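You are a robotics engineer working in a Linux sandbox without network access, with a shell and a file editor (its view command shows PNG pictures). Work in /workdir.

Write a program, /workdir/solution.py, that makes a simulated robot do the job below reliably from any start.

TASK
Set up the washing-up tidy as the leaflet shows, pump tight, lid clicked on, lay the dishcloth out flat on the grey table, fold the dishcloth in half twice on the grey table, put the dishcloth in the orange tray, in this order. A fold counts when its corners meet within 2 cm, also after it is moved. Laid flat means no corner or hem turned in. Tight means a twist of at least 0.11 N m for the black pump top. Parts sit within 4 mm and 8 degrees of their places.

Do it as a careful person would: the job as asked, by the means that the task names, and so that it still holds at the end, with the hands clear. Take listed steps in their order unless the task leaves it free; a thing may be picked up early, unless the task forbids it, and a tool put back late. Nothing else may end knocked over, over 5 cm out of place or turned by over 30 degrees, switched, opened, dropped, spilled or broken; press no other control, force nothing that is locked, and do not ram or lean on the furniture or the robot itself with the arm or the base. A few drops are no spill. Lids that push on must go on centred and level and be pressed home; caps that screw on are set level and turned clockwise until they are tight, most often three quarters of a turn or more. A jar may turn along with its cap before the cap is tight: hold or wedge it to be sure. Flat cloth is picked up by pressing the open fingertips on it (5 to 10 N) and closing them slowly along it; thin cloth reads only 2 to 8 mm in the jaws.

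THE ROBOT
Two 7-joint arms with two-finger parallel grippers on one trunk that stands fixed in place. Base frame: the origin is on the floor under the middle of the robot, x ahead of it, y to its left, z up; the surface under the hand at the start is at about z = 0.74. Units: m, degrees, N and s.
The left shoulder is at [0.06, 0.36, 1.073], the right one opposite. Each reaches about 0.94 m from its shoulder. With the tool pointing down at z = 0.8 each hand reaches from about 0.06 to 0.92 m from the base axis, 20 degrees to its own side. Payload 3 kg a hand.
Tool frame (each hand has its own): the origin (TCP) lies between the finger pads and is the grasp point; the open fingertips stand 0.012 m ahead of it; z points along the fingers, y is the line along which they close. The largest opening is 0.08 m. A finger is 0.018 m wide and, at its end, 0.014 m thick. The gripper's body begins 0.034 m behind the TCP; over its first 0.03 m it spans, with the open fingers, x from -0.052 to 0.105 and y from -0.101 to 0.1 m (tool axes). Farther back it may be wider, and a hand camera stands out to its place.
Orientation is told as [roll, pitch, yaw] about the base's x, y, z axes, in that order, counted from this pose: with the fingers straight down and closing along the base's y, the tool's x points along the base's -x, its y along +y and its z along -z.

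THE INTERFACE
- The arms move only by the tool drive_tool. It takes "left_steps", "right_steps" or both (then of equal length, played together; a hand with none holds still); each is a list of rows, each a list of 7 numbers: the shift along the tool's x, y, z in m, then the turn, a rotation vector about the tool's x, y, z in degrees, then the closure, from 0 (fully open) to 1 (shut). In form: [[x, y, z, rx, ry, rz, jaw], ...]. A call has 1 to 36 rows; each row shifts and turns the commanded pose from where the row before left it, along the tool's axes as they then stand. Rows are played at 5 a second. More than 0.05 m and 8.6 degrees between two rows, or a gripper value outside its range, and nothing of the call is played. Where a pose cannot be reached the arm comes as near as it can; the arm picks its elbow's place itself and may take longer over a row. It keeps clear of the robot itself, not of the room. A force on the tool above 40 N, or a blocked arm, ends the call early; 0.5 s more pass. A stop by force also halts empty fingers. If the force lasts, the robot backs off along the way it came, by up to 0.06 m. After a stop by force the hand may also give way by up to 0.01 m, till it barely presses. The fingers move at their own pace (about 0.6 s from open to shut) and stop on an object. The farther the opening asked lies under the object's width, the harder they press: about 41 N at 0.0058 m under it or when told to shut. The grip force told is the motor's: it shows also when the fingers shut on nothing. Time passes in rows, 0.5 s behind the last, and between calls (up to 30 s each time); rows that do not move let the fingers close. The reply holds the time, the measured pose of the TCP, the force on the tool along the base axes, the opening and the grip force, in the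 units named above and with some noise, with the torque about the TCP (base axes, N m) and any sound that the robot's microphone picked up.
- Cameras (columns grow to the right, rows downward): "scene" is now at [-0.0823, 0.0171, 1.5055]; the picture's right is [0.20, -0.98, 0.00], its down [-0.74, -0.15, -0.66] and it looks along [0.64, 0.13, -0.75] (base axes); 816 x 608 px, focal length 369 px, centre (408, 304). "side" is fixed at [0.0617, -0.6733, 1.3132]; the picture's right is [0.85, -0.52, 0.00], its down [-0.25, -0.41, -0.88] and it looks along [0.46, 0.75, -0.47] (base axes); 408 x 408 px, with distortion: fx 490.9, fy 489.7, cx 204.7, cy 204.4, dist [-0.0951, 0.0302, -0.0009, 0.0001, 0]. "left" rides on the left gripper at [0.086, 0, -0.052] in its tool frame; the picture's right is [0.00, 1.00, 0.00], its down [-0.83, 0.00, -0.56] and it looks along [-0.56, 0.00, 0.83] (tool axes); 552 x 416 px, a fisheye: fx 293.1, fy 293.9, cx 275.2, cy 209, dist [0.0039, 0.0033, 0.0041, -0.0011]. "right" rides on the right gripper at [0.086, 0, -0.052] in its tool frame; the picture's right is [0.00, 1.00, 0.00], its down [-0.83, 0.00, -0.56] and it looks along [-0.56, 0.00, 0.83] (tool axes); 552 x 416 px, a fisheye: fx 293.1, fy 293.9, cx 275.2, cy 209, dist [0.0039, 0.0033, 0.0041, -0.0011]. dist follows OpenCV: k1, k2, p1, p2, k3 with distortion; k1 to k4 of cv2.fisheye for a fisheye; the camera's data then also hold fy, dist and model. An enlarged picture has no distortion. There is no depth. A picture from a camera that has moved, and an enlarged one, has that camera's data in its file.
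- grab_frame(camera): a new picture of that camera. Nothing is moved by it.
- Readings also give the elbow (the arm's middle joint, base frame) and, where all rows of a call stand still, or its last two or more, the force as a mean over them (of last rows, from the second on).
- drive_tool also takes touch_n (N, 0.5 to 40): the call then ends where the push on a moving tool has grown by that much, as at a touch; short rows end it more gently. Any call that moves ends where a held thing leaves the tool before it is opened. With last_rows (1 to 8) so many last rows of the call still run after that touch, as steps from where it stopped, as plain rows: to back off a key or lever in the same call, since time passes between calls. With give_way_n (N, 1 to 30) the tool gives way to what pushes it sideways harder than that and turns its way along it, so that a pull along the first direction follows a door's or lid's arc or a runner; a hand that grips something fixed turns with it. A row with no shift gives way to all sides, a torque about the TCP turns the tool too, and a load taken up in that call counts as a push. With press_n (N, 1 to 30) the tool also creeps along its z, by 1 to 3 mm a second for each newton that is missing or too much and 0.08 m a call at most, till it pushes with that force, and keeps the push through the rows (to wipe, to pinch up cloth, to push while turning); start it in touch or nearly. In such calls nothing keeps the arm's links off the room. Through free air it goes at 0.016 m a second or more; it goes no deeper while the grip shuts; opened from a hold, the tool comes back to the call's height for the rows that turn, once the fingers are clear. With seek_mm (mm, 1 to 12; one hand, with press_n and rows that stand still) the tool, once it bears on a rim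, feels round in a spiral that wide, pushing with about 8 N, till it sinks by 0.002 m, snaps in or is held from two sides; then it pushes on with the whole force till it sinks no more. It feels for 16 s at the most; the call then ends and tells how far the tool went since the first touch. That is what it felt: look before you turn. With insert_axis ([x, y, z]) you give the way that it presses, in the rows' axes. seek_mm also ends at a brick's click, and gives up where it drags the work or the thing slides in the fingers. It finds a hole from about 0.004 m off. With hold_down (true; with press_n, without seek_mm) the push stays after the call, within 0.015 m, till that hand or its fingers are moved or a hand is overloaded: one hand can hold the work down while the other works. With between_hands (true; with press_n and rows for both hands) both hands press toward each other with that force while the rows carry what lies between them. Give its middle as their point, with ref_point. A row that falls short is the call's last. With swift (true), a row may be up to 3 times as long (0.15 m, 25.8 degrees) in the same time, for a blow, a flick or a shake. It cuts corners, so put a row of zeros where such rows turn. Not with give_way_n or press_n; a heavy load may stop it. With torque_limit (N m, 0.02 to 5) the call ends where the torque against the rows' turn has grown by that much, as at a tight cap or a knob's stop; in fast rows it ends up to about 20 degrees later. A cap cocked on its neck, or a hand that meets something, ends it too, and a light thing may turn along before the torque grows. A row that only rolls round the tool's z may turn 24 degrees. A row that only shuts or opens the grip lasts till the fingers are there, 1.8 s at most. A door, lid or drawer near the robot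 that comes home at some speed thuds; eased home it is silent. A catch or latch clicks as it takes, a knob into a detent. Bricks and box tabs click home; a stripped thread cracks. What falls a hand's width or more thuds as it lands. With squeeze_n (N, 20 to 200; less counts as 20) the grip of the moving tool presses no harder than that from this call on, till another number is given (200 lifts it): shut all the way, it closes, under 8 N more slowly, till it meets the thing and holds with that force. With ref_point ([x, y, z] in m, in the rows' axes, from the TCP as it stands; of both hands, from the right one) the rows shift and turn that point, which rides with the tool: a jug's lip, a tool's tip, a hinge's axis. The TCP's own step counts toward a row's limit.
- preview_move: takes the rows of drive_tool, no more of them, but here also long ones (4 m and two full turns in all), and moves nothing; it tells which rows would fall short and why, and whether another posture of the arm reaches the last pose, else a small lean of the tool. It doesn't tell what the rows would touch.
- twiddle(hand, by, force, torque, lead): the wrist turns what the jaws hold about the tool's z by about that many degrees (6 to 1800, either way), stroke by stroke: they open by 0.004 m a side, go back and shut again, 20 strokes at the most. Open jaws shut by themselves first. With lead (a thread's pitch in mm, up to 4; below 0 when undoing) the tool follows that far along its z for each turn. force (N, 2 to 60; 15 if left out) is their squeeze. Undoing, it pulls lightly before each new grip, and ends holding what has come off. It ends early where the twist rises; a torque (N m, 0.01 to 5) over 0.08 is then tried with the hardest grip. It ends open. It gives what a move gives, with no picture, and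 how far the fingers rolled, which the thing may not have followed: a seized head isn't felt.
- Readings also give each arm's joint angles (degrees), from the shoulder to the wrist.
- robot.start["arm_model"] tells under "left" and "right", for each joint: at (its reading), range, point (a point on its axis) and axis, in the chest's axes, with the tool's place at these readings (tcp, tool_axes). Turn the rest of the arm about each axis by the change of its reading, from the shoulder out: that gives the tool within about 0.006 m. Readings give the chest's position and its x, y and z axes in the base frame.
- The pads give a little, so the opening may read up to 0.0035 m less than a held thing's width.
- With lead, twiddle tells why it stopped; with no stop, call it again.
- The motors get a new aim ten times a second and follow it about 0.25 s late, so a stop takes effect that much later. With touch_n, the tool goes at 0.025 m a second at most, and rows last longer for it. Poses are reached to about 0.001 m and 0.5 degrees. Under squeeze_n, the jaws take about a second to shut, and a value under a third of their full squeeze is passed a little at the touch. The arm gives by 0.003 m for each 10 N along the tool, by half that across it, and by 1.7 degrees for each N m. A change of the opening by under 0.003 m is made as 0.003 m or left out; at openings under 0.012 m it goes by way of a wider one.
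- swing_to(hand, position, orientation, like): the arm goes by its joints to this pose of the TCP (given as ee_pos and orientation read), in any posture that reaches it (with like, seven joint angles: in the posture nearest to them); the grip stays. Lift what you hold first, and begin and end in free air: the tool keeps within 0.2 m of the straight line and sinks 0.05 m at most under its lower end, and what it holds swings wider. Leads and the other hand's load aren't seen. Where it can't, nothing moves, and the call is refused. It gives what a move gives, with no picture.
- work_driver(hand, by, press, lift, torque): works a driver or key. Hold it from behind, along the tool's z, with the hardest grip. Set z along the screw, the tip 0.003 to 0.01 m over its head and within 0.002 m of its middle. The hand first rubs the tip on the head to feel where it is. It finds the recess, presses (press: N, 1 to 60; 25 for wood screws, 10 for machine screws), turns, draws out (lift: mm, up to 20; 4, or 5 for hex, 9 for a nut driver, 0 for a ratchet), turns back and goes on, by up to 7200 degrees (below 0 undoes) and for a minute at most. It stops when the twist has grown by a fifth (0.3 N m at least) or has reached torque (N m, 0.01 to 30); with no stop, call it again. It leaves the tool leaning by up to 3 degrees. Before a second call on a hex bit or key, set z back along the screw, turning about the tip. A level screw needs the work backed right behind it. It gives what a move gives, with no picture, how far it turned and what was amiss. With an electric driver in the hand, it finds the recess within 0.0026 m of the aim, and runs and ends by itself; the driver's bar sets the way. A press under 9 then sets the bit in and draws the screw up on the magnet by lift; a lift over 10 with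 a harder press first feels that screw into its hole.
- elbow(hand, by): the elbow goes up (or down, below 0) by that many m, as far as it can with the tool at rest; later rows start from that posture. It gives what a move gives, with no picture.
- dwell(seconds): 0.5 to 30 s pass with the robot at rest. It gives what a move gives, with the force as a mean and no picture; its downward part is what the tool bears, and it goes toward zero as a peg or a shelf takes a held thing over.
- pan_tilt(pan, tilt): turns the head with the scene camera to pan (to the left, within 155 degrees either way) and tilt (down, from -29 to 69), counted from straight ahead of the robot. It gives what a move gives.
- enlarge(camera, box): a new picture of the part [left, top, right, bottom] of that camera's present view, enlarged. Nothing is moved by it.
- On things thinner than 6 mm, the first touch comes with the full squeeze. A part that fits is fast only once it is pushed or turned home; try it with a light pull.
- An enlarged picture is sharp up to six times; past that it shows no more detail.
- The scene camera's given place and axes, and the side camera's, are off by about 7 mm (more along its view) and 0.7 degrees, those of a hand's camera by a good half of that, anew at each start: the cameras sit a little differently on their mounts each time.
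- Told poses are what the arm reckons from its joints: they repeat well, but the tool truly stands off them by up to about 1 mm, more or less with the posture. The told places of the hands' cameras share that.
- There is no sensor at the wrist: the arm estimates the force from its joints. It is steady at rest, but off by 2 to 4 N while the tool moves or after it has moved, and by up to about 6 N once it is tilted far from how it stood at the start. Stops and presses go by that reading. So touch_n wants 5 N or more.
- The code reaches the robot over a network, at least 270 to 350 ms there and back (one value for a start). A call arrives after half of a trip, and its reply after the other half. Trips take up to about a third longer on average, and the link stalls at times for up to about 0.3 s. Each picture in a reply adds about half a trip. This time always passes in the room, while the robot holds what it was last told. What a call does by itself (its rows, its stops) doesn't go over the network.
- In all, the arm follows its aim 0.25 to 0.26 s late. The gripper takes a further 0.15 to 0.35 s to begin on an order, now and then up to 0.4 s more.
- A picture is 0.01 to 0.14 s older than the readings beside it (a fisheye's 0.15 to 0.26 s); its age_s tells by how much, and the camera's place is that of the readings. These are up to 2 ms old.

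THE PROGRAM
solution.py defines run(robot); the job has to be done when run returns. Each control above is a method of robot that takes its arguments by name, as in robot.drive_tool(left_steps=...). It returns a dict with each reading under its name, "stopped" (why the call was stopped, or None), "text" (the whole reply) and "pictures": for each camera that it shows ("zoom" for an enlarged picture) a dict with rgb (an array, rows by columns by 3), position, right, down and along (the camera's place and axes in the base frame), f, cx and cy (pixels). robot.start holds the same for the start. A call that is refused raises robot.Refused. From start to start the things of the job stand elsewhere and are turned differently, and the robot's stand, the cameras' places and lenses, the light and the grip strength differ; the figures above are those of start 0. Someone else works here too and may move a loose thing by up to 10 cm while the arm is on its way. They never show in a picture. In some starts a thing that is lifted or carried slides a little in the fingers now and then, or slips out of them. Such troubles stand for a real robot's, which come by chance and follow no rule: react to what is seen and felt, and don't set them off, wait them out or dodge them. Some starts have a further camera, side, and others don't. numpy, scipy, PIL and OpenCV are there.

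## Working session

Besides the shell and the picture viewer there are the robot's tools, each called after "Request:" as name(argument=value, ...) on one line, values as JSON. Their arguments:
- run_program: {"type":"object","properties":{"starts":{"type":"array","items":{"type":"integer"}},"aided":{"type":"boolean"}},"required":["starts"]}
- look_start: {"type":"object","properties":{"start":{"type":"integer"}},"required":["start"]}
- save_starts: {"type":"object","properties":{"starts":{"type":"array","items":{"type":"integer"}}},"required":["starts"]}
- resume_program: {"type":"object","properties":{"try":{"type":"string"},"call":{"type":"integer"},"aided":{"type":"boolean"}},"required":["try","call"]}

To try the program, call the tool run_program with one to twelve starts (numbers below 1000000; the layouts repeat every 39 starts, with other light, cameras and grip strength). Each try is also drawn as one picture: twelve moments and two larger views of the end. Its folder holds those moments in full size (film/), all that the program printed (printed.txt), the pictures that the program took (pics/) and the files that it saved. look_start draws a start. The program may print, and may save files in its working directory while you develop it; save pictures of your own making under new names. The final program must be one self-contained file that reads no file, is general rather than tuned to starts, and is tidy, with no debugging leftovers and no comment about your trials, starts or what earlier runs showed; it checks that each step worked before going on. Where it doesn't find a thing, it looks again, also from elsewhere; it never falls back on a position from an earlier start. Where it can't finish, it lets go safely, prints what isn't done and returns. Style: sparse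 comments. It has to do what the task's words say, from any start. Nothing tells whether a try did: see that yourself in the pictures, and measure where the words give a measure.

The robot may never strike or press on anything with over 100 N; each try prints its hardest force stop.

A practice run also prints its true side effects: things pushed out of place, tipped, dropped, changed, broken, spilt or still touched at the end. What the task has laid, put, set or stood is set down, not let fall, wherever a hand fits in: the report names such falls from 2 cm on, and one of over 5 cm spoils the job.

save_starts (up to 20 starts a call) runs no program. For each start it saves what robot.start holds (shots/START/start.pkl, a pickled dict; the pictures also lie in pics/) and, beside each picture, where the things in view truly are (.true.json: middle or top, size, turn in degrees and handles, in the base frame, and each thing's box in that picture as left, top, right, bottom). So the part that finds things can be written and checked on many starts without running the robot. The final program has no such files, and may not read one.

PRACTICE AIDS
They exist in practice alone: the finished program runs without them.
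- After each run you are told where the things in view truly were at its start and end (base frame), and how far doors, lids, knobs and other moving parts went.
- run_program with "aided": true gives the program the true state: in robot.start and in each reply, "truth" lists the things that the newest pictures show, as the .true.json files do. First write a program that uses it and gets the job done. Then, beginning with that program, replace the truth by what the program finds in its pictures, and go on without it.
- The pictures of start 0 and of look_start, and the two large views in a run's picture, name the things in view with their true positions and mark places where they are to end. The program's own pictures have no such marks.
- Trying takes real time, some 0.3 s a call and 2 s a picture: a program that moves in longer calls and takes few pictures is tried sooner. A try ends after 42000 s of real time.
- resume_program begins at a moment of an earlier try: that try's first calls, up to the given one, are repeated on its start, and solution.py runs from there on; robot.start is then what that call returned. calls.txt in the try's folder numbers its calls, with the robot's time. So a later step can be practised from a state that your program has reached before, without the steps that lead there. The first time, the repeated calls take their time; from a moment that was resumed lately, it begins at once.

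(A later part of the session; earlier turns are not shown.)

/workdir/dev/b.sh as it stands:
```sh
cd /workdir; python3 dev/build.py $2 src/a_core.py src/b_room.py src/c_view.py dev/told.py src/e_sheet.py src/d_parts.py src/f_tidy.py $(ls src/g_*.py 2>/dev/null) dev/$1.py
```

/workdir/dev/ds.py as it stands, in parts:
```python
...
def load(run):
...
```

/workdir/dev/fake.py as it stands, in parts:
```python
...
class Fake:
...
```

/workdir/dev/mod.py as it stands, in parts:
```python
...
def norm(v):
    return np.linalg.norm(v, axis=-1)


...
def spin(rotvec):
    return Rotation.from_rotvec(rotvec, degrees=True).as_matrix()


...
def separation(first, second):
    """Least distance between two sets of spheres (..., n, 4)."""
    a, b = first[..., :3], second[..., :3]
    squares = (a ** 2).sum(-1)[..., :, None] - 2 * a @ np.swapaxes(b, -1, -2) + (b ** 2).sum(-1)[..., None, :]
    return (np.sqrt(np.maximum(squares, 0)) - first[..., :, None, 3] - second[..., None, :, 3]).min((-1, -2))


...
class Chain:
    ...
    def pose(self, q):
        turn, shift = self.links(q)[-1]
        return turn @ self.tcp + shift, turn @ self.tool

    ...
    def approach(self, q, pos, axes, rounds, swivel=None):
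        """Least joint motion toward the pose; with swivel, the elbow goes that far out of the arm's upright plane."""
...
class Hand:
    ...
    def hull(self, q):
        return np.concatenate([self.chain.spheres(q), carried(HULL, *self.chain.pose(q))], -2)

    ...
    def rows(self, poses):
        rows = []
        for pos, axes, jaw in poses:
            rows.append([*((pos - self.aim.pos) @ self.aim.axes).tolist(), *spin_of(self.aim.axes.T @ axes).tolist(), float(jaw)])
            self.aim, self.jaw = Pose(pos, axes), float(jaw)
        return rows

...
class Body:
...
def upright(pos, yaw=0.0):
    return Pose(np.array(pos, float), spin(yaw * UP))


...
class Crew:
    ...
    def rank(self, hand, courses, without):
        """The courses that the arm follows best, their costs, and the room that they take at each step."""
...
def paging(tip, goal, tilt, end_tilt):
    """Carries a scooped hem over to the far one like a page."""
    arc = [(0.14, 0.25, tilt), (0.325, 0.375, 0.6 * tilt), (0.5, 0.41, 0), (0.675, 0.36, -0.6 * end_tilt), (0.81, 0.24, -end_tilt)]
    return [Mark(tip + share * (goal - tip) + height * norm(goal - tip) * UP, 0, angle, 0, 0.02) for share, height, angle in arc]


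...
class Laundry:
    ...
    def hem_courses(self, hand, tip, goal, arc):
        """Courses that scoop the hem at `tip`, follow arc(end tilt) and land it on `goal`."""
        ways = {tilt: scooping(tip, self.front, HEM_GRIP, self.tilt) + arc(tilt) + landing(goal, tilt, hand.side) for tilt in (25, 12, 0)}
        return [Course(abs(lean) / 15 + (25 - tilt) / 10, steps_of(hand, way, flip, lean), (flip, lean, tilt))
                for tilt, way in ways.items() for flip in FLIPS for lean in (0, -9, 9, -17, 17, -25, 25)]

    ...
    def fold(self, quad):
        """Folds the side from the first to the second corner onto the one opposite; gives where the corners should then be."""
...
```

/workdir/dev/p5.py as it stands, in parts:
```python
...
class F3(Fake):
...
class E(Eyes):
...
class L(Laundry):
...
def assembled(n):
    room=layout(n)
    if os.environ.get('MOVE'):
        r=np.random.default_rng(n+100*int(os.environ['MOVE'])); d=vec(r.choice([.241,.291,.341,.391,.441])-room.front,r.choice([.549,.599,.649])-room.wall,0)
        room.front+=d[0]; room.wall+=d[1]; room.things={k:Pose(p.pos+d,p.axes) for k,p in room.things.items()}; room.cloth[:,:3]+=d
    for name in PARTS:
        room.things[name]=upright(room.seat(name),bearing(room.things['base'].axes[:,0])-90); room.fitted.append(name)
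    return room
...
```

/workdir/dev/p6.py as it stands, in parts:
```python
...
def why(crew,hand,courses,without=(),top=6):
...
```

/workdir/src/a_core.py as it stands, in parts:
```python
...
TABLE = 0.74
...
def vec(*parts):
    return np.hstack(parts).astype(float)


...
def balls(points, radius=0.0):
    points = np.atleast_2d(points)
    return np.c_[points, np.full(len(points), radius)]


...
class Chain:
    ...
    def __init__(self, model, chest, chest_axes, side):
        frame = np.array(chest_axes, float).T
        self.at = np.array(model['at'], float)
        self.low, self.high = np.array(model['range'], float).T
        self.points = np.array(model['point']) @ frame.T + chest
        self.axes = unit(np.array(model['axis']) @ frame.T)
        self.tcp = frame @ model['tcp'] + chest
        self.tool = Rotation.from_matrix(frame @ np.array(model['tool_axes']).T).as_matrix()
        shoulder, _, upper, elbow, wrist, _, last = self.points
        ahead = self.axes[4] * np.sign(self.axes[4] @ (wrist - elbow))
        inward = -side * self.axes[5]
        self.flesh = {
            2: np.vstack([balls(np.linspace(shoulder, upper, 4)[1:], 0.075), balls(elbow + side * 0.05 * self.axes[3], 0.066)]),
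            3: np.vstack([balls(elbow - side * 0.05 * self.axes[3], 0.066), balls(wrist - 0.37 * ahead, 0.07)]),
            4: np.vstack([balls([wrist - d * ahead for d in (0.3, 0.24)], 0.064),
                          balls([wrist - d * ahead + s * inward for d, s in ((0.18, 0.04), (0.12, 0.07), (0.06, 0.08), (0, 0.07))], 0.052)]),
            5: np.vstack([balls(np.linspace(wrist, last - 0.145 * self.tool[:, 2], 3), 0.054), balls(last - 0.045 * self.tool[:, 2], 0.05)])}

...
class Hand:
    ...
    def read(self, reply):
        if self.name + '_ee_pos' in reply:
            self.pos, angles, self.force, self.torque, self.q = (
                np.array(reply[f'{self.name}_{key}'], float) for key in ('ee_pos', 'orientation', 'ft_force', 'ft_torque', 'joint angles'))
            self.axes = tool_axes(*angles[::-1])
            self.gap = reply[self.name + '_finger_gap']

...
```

View /workdir/dev/v/a.png

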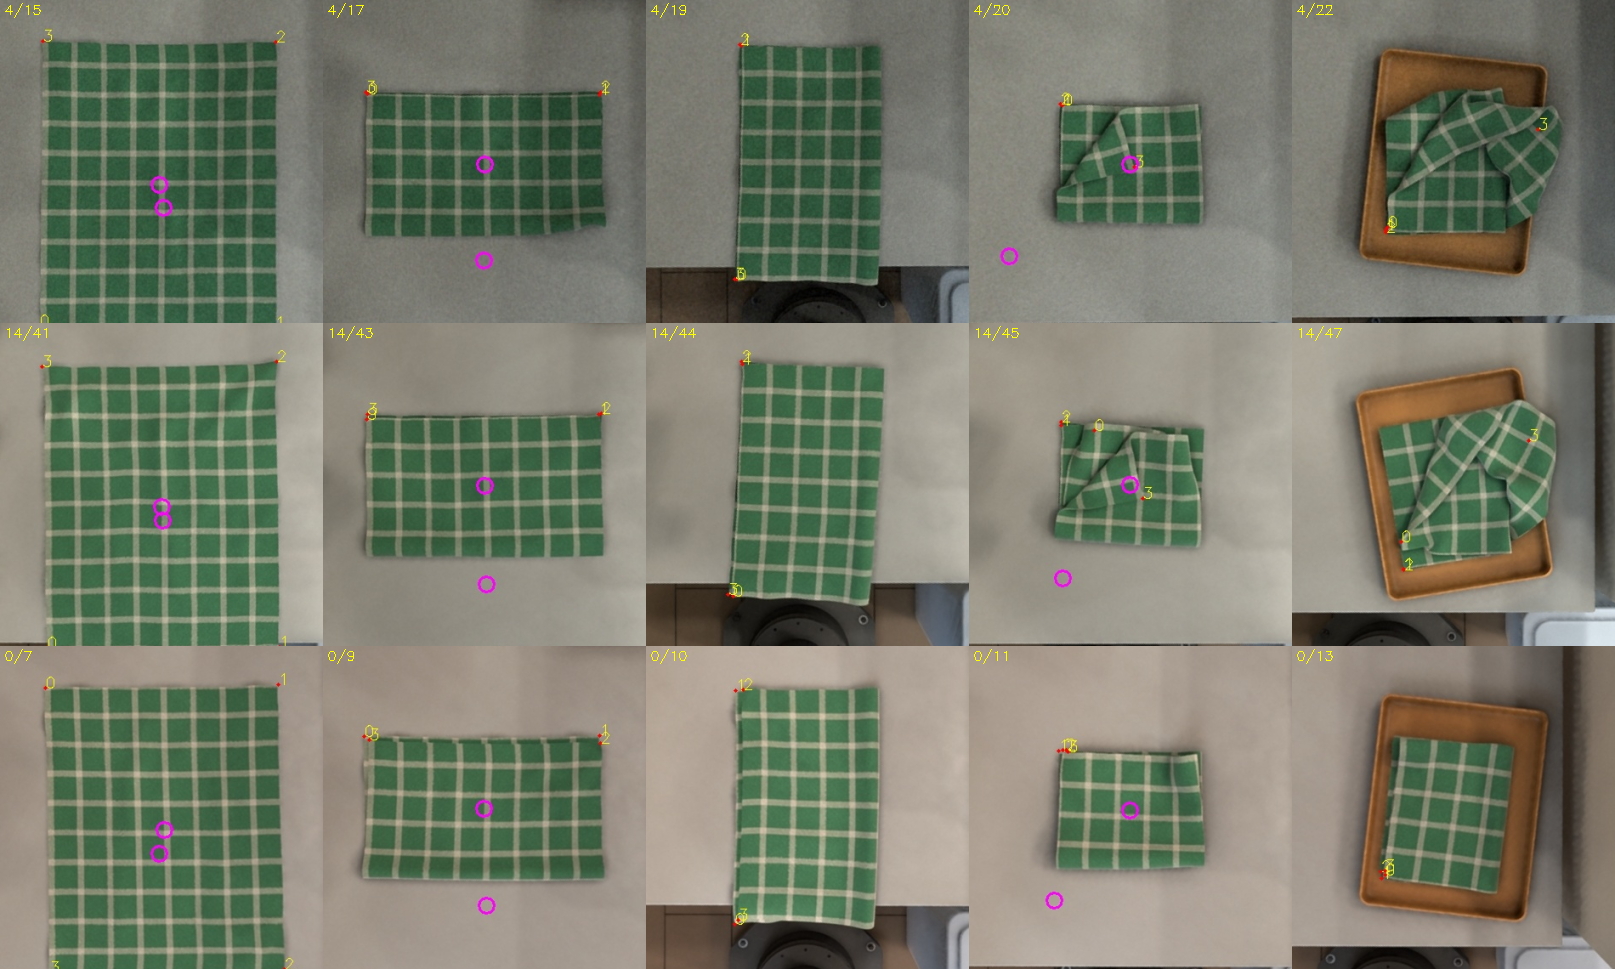

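```bash
cd /workdir && grep -c "leant" runs/028_start*/log.txt | tr '\n' ' '; grep -h "leant" runs/028_start1[029]/log.txt runs/028_start[467]/log.txt | sed -E 's/ o\[.*\{/ {/' | cut -c1-200 | head; cat > dev/q1.py <<'EOF'
"""Real and foreseen postures in two-handed calls."""
from p1 import *
import pickle,glob
def recs(d):
    f=open(d+'/rec.pkl','rb'); R=[]
    try:
        while 1: R.append(pickle.load(f))
    except EOFError: return R
if __name__=='__main__':
  b=Body(Fake(0)); rows=[]
  for d in sorted(glob.glob('/workdir/runs/028_start*')):
    R=recs(d); prev=None
    for i,(c,a,r) in enumerate(R):
        if 'left_joint angles' not in r: continue
        q={h:np.array(r[h.name+'_joint angles']) for h in (b.left,b.right)}
        if c=='drive_tool' and 'left_steps' in a and 'right_steps' in a and prev is not None and len(a['left_steps'])>8 and not r['stopped']:
            pq={}; least=1
            for h in q:
                p,ax=h.chain.pose(prev[h]); x=prev[h]; L=[]
                for row in a[h.name+'_steps']:
                    p=p+ax@row[:3]; ax=ax@spin(row[3:6]); x=h.chain.approach(x,p,ax,3); L.append(x)
                pq[h]=x
            real=separation(*(h.hull(q[h]) for h in q)); pred=separation(*(h.hull(pq[h]) for h in q))
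            rows.append((real,pred,d[-7:],i+1,'leant' in r['text'],[np.round(q[h]-pq[h])[[0,2,4]].tolist() for h in q]))
        prev=q
  rows.sort(key=lambda r:r[0]-r[1])
  for r in rows[:8]+sorted(rows)[:10]: print('%.3f %.3f'%r[:2],*r[2:])
  print(len(rows),np.percentile([r[0]-r[1] for r in rows],[1,5,25,50,75,95]))
EOF
cd dev; python3 q1.py
```

```text
runs/028_start0/log.txt:0 runs/028_start10/log.txt:0 runs/028_start11/log.txt:0 runs/028_start12/log.txt:0 runs/028_start14/log.txt:0 runs/028_start19/log.txt:0 runs/028_start2/log.txt:0 runs/028_start4/log.txt:0 runs/028_start6/log.txt:0 runs/028_start7/log.txt:0 runs/028_start8/log.txt:0 runs/028_start9/log.txt:4 0.044 0.052 start11 66 False [[3.0, -3.0, 4.0], [3.0, -3.0, 4.0]]
0.026 0.034 start10 1129 False [[2.0, -2.0, 2.0], [3.0, -4.0, 3.0]]
0.026 0.034 start10 1396 False [[2.0, -2.0, 2.0], [3.0, -3.0, 3.0]]
0.032 0.038 _start8 114 False [[2.0, -1.0, 1.0], [3.0, -3.0, 3.0]]
0.017 0.022 start10 1151 False [[1.0, -1.0, 1.0], [2.0, -2.0, 2.0]]
0.021 0.026 _start0 76 False [[1.0, -1.0, 1.0], [1.0, -1.0, 1.0]]
0.051 0.056 start19 1037 False [[1.0, -1.0, 0.0], [-2.0, 2.0, -1.0]]
0.042 0.046 _start4 390 False [[2.0, -2.0, 2.0], [0.0, -0.0, 0.0]]
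0.007 0.008 start19 363 False [[-0.0, 0.0, 0.0], [0.0, -0.0, -0.0]]
0.010 0.012 start12 127 False [[0.0, -0.0, -0.0], [0.0, 0.0, -0.0]]
0.011 0.002 start19 1039 False [[-4.0, 5.0, -7.0], [-1.0, 1.0, -1.0]]
0.013 0.014 start19 453 False [[0.0, -0.0, 0.0], [0.0, -0.0, 0.0]]
0.015 0.018 start10 1173 False [[-1.0, 2.0, -2.0], [3.0, -4.0, 3.0]]
0.015 0.015 start14 681 False [[0.0, -0.0, 0.0], [0.0, -0.0, 0.0]]
0.016 0.018 _start9 76 True [[-27.0, 29.0, -2.0], [0.0, 0.0, 0.0]]
0.016 0.015 start10 1233 False [[-2.0, 2.0, -2.0], [2.0, -3.0, 2.0]]
0.016 0.016 start19 762 False [[-0.0, 0.0, -0.0], [-0.0, 0.0, 0.0]]
0.017 0.018 start10 1440 False [[-2.0, 2.0, -2.0], [3.0, -3.0, 2.0]]
265 [-0.00719413 -0.00358229 -0.00140643 -0.00041926  0.00128044  0.00458829]
```

```bash
cd /workdir/dev && python3 - <<'EOF'
from q1 import *
np.set_printoptions(precision=3,suppress=True)
b=Body(Fake(0))
for d,i in (('028_start9',75),('028_start19',362),('028_start12',126),('028_start19',1038)):
    r=recs('/workdir/runs/'+d)[i][2]
    H=[h.hull(np.array(r[h.name+'_joint angles'])) for h in (b.left,b.right)]
    D=norm(H[0][:,None,:3]-H[1][:,:3])-H[0][:,None,3]-H[1][:,3]
    print(d,r['left_joint angles'],r['right_joint angles'])
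    for k in np.argsort(D.ravel())[:4]:
        a,c=np.unravel_index(k,D.shape); print('  ',a,c,'%.3f'%D[a,c],H[0][a],H[1][c])
print({k:len(v) for k,v in b.left.chain.flesh.items()})
print(recs('/workdir/runs/028_start9')[75][2]['text'][-400:])
EOF
ls /workdir/runs/028_start9/film
```

```text
028_start9 [4.3, 4.8, 31.0, 105.1, -4.5, 85.2, -8.8] [-19.1, -13.5, 44.3, 123.5, 10.8, 66.3, -25.1]
   34 35 0.016 [ 0.472 -0.006  1.238  0.026] [ 0.449 -0.069  1.24   0.026]
   11 11 0.017 [0.429 0.028 1.331 0.052] [ 0.395 -0.087  1.317  0.052]
   17 29 0.018 [ 0.46  -0.004  1.199  0.022] [ 0.444 -0.064  1.2    0.022]
   16 28 0.021 [0.455 0.001 1.172 0.022] [ 0.444 -0.064  1.172  0.022]
028_start19 [36.2, 30.4, -1.8, 132.7, -56.3, 11.8, 102.6] [5.7, 44.4, 25.5, 111.9, -5.9, 27.4, -87.5]
   16 28 0.007 [ 0.464 -0.038  0.816  0.022] [ 0.501 -0.073  0.815  0.022]
   14 11 0.013 [0.399 0.032 0.993 0.054] [ 0.481 -0.053  0.973  0.052]
   33 11 0.016 [0.411 0.034 0.949 0.046] [ 0.481 -0.053  0.973  0.052]
   14 10 0.017 [0.399 0.032 0.993 0.054] [ 0.458 -0.07   1.026  0.052]
028_start12 [11.8, 53.8, 27.3, 92.6, -33.8, 41.7, -181.3] [17.7, 36.4, 0.3, 119.9, -0.1, 23.3, -38.8]
   30 39 0.010 [ 0.661 -0.115  0.817  0.021] [ 0.625 -0.151  0.816  0.019]
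   28 28 0.012 [ 0.541 -0.082  0.816  0.022] [ 0.536 -0.138  0.815  0.022]
   35 35 0.012 [ 0.546 -0.078  0.884  0.026] [ 0.541 -0.142  0.883  0.026]
   29 29 0.012 [ 0.541 -0.082  0.844  0.022] [ 0.536 -0.138  0.843  0.022]
028_start19 [-130.7, -59.9, 145.3, 83.6, 40.1, 49.7, -133.7] [28.0, 55.5, -13.5, 79.4, 29.9, 56.5, 45.4]
   10 10 0.011 [0.58  0.018 1.009 0.052] [ 0.623 -0.085  1.037  0.052]
   11 11 0.020 [0.626 0.027 0.97  0.052] [ 0.666 -0.087  0.994  0.052]
   11 10 0.027 [0.626 0.027 0.97  0.052] [ 0.623 -0.085  1.037  0.052]
   10 11 0.033 [0.58  0.018 1.009 0.052] [ 0.666 -0.087  0.994  0.052]
{2: 4, 3: 2, 4: 6, 5: 4}
.1, -13.5, 44.3, 123.5, 10.8, 66.3, -25.1]
right_elbow: [0.0631, -0.3, 1.394]
left joints allow a turn about the tool's z of: [200.0, -120.0]
right joints allow a turn about the tool's z of: [0.0, -190.0]
the left forearm leant on something, up to 14 N
chest position: [0.0003, -0.0002, 1.0731]
chest axes: [[1.0, 0.0, -0.0003], [0.0, 1.0, 0.0001], [0.0003, -0.0001, 1.0]]
head pan, tilt: [8.3, 47.2]
00_0s.png
01_16s.png
02_46s.png
03_66s.png
04_83s.png
05_104s.png
06_139s.png
07_165s.png
08_197s.png
09_232s.png
10_279s.png
11_314s.png
```

View /workdir/runs/028_start9/film/08_197s.png

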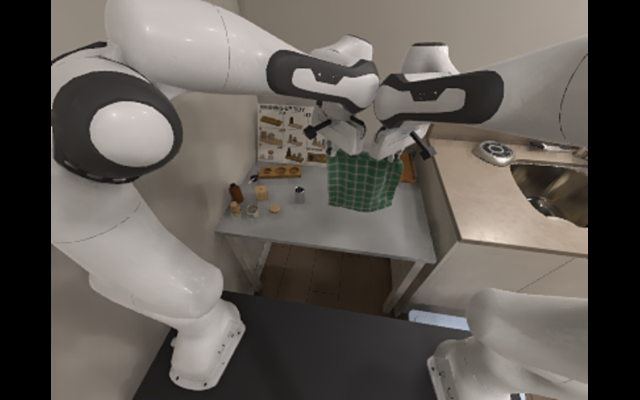

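```bash
cd /workdir && python3 - <<'EOF'
p='src/a_core.py'; s=open(p).read()
s=s.replace("""for d, s in ((0.18, 0.04), (0.12, 0.07), (0.06, 0.08), (0, 0.07))], 0.052)]),""","""for d, s in ((0.18, 0.04), (0.12, 0.07), (0.06, 0.08))], 0.052),
                          balls(wrist + 0.07 * inward, 0.061)]),""")
open(p,'w').write(s)
EOF
sh dev/b.sh r_cloth mod; cd dev; cat > q2.py <<'EOF'
"""Best two-handed second fold."""
from p6 import *
mod.trace=lambda *a:None
for n in map(int,sys.argv[1:]):
  for length,width,half in ((.275,.168,.064),(.33,.275,.117)):
    f=F3(n); body=Body(f); room=assembled(n); eyes=E(body,room); job=L(body,room,eyes); crew=job.crew
    room.things['tray']=upright((min(job.front+0.55,0.94),room.wall-0.789,TABLE),90)
    res=[]
    for h in crew.hands:
        tip=vec(job.front-job.overhang,job.lane+h.side*half,TABLE); goal=tip+(length,0,0)
        C=job.hem_courses(h,tip,goal,lambda tilt:paging(tip,goal,job.tilt,tilt))
        res.append(crew.rank(h,C,()))
        if os.environ.get('WHY') and width<.2: why(crew,h,[c for c in C if c.tag==(-90*h.side,-17*h.side,25)],top=4)
    (L_,lc,lh),(R_,rc,rh)=res
    ap=np.array([separation(lh[:,i,None],rh).min(0) for i in range(len(L_))]); ok=(lc[:,None]<15)&(rc<15)
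    i,j=np.unravel_index(np.where(ok,ap,-1).argmax(),ap.shape)
    print(n,'%.2f'%room.front,width,'best apart %.3f'%ap[i,j],L_[i].tag,R_[j].tag,'%.1f %.1f'%(lc[i],rc[j]),'at step',separation(lh[:,i],rh[:,j]).argmin()-1)
EOF
WHY=1 python3 q2.py 1 | cut -c1-170; python3 q2.py 8 6 0 4 12
```

```text
  left 1 courses 1 with stations
    61.7 (-90, -17, 25) st 1.9 bad [10, 11, 12, 13, 16, 17] lee -61 j5@17 elbow -16 arm 0.025(s5@16) palm 0.010(s21@2) fin 0.067(s3@7)
  right 1 courses 1 with stations
    49.1 (90, 17, 25) st 2.2 bad [9, 10, 11, 12, 13, 16, 17] lee -38 j5@16 elbow 47 arm 0.025(s2@16) palm 0.010(s21@2) fin 0.067(s3@7)
1 0.29 0.168 best apart -0.010 (-90, 0, 25) (90, 0, 0) 1.1 4.6 at step 13
1 0.29 0.275 best apart 0.051 (-90, 0, 0) (90, 0, 25) 4.7 3.8 at step 16
8 0.24 0.168 best apart -0.008 (-90, 0, 0) (90, 0, 0) 4.5 5.0 at step 16
8 0.24 0.275 best apart 0.040 (-90, 0, 0) (90, 0, 25) 5.8 4.1 at step 16
6 0.34 0.168 best apart -0.004 (-90, 0, 0) (90, 0, 0) 3.1 3.5 at step 16
6 0.34 0.275 best apart 0.067 (-90, 0, 0) (90, 0, 25) 3.8 2.6 at step 16
0 0.39 0.168 best apart -0.004 (-90, 0, 0) (90, 0, 0) 3.2 3.2 at step 16
0 0.39 0.275 best apart 0.073 (-90, 0, 0) (90, 0, 25) 3.2 1.6 at step 16
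4 0.39 0.168 best apart 0.024 (-90, 0, 25) (90, 9, 0) 0.8 5.4 at step 10
4 0.39 0.275 best apart 0.042 (-90, 0, 0) (90, -9, 25) 3.3 3.0 at step 16
12 0.44 0.168 best apart 0.034 (-90, -9, 25) (90, 9, 25) 1.7 1.8 at step -1
12 0.44 0.275 best apart 0.110 (-90, -9, 12) (-90, 25, 12) 2.9 8.0 at step 9
```

```bash
cd /workdir; ls; ls dev src; wc -l src/*; cat dev/b.sh; cat dev/r_cloth.py dev/r_asm.py dev/devhead.py
```

```text
dev
pics
runs
shots
solution.py
src
start0
dev:
__pycache__
aided.py
asm0.py
b.sh
build.py
bx.sh
c1.py
c1b.py
c2.py
c3.py
c4.py
cl0.py
cl1.py
cl2.py
cl3.py
cl4.py
data.py
devhead.py
ds.py
e_sheet_old.py
exp1.py
fake.py
g.sh
g1.py
h.sh
k1.py
k2.py
kin0.py
lay.py
lay2.py
lay3.py
lg.sh
lib0.py
mod.py
mounts.pkl
obs0.pkl
obs1.pkl
p1.py
p2.py
p3.py
p4.py
p5.py
p6.py
p7.py
pic.py
plan_view.py
q.py
q1.py
q2.py
r_asm.py
r_cloth.py
rec.py
seen.pkl
sheet.py
surveys.py
t1.py
t2.py
t3.py
told.py
truth.py
tw.py
tw2.py
v
v1.py
v10.py
v11.py
v12.py
v13.py
v14.py
v15.py
v16.py
v17.py
v18.py
v19.py
v2.py
v20.py
v21.py
v22.py
v23.py
v24.py
v3.py
v4.py
v5.py
v6.py
v7.py
v8.py
v9.py
vd.py
x.py
x0.py
x1.py
x2.py

src:
a_core.py
b_room.py
c_view.py
d_parts.py
e_sheet.py
f_tidy.py
g_courses.py
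g_laundry.py
   438 src/a_core.py
    75 src/b_room.py
    70 src/c_view.py
   299 src/d_parts.py
   153 src/e_sheet.py
   303 src/f_tidy.py
   148 src/g_courses.py
   392 src/g_laundry.py
  1878 total
cd /workdir; python3 dev/build.py $2 src/a_core.py src/b_room.py src/c_view.py dev/told.py src/e_sheet.py src/d_parts.py src/f_tidy.py $(ls src/g_*.py 2>/dev/null) dev/$1.py
def run(robot):
    body, room = Body(robot), Room()
    eyes = Eyes(body, room)
    try:
        eyes.explore()
        Laundry(body, room, eyes).put_away()
        body.left.park(room.solids())
        print('done')
    except Trouble as e:
        log('FAILED', e); print('FAILED', e)
    C, op, top = true_cloth()
    print('corners apart %.0f mm, open %.2f' % (1000 * norm(C[:, None] - C).max(), op))
def run(robot):
    body, room = Body(robot), Room()
    eyes = Eyes(body, room)
    try:
        eyes.explore()
        Tidy(body, room, eyes).set_up()
        body.left.park(room.solids())
        print('done')
    except Trouble as e:
        log('FAILED', e); print('FAILED', e)
import os, sys, time, pickle
_LOG = {'f': None, 't0': time.time(), 'n': 0, 'truth': {}, 'rec': []}
def log(*a):
    if _LOG['f'] is None:
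        _LOG['f'] = open('log.txt', 'w', buffering=1) if 'runs' in os.getcwd() else sys.stdout
        np.set_printoptions(precision=4, suppress=True, linewidth=220)
    print(*a, file=_LOG['f'])
def start_no():
    return int(os.getcwd().split('start')[-1].split('_')[0])
def trace(body, control, arguments, reply):
    _LOG['n'] += 1
    for t in reply.get('truth', []) or []:
        _LOG['truth'][t['name']] = t
    opts = {k: (np.round(v, 3).tolist() if isinstance(v, (list, float)) else v) for k, v in arguments.items() if not k.endswith('_steps') and k not in ('like', 'position', 'orientation', 'hand', 'insert_axis')}
    hands = [h for h in (body.left, body.right) if h.name + '_steps' in arguments or arguments.get('hand') == h.name]
    n = [len(v) for k, v in arguments.items() if k.endswith('_steps')][:1]
    known = ('stopped', 'text', 't', 'chest position', 'chest axes', 'head pan, tilt', 'pictures', 'truth', 'taken')
    extra = {k: v for k, v in reply.items() if k not in known and not k.startswith(('left', 'right', 'stopped'))}
    s = ' '.join('%s%s o%s F%s T%s g%.4f' % (h.name[0].upper(), h.pos.tolist(), reply[h.name + '_orientation'], h.force.tolist(), np.round(h.torque, 2).tolist(), h.gap) for h in hands if h.name + '_ee_pos' in reply)
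    extra.update({k[-10:]: v for k, v in reply.items() if k.endswith('mean force') and any(k.startswith(h.name) for h in hands) and 'press_n' in arguments})
    log('  #%d t%.1f %s%s %s %s %s %s' % (_LOG['n'], reply.get('t', -1), control[:5], n or '', opts or '', s.replace(', ', ','), 'STOP:' + reply['stopped'].split('; the comm')[0].replace('stopped in ', '').replace('the force on the tool changed by as much as was asked', 'touch') if reply.get('stopped') else '', extra or ''))
    _LOG['rec'].append((control, arguments, {k: v for k, v in reply.items() if k != 'pictures'}))
    if 'runs' in os.getcwd():
        with open('rec.pkl', 'ab') as f: pickle.dump(_LOG['rec'][-1], f)
def resumed(robot):
    """Fills in what a resumed start lacks; tells whether this is a resumed run."""
    if 'arm_model' in robot.start and robot.start.get('t', 0) == 0: return False
    s = pickle.load(open('/workdir/shots/0/start.pkl', 'rb'))
    log('resumed with', [k for k in robot.start if not k.startswith(('left', 'right'))])
    robot.start.setdefault('arm_model', s['arm_model'])
    return True
```

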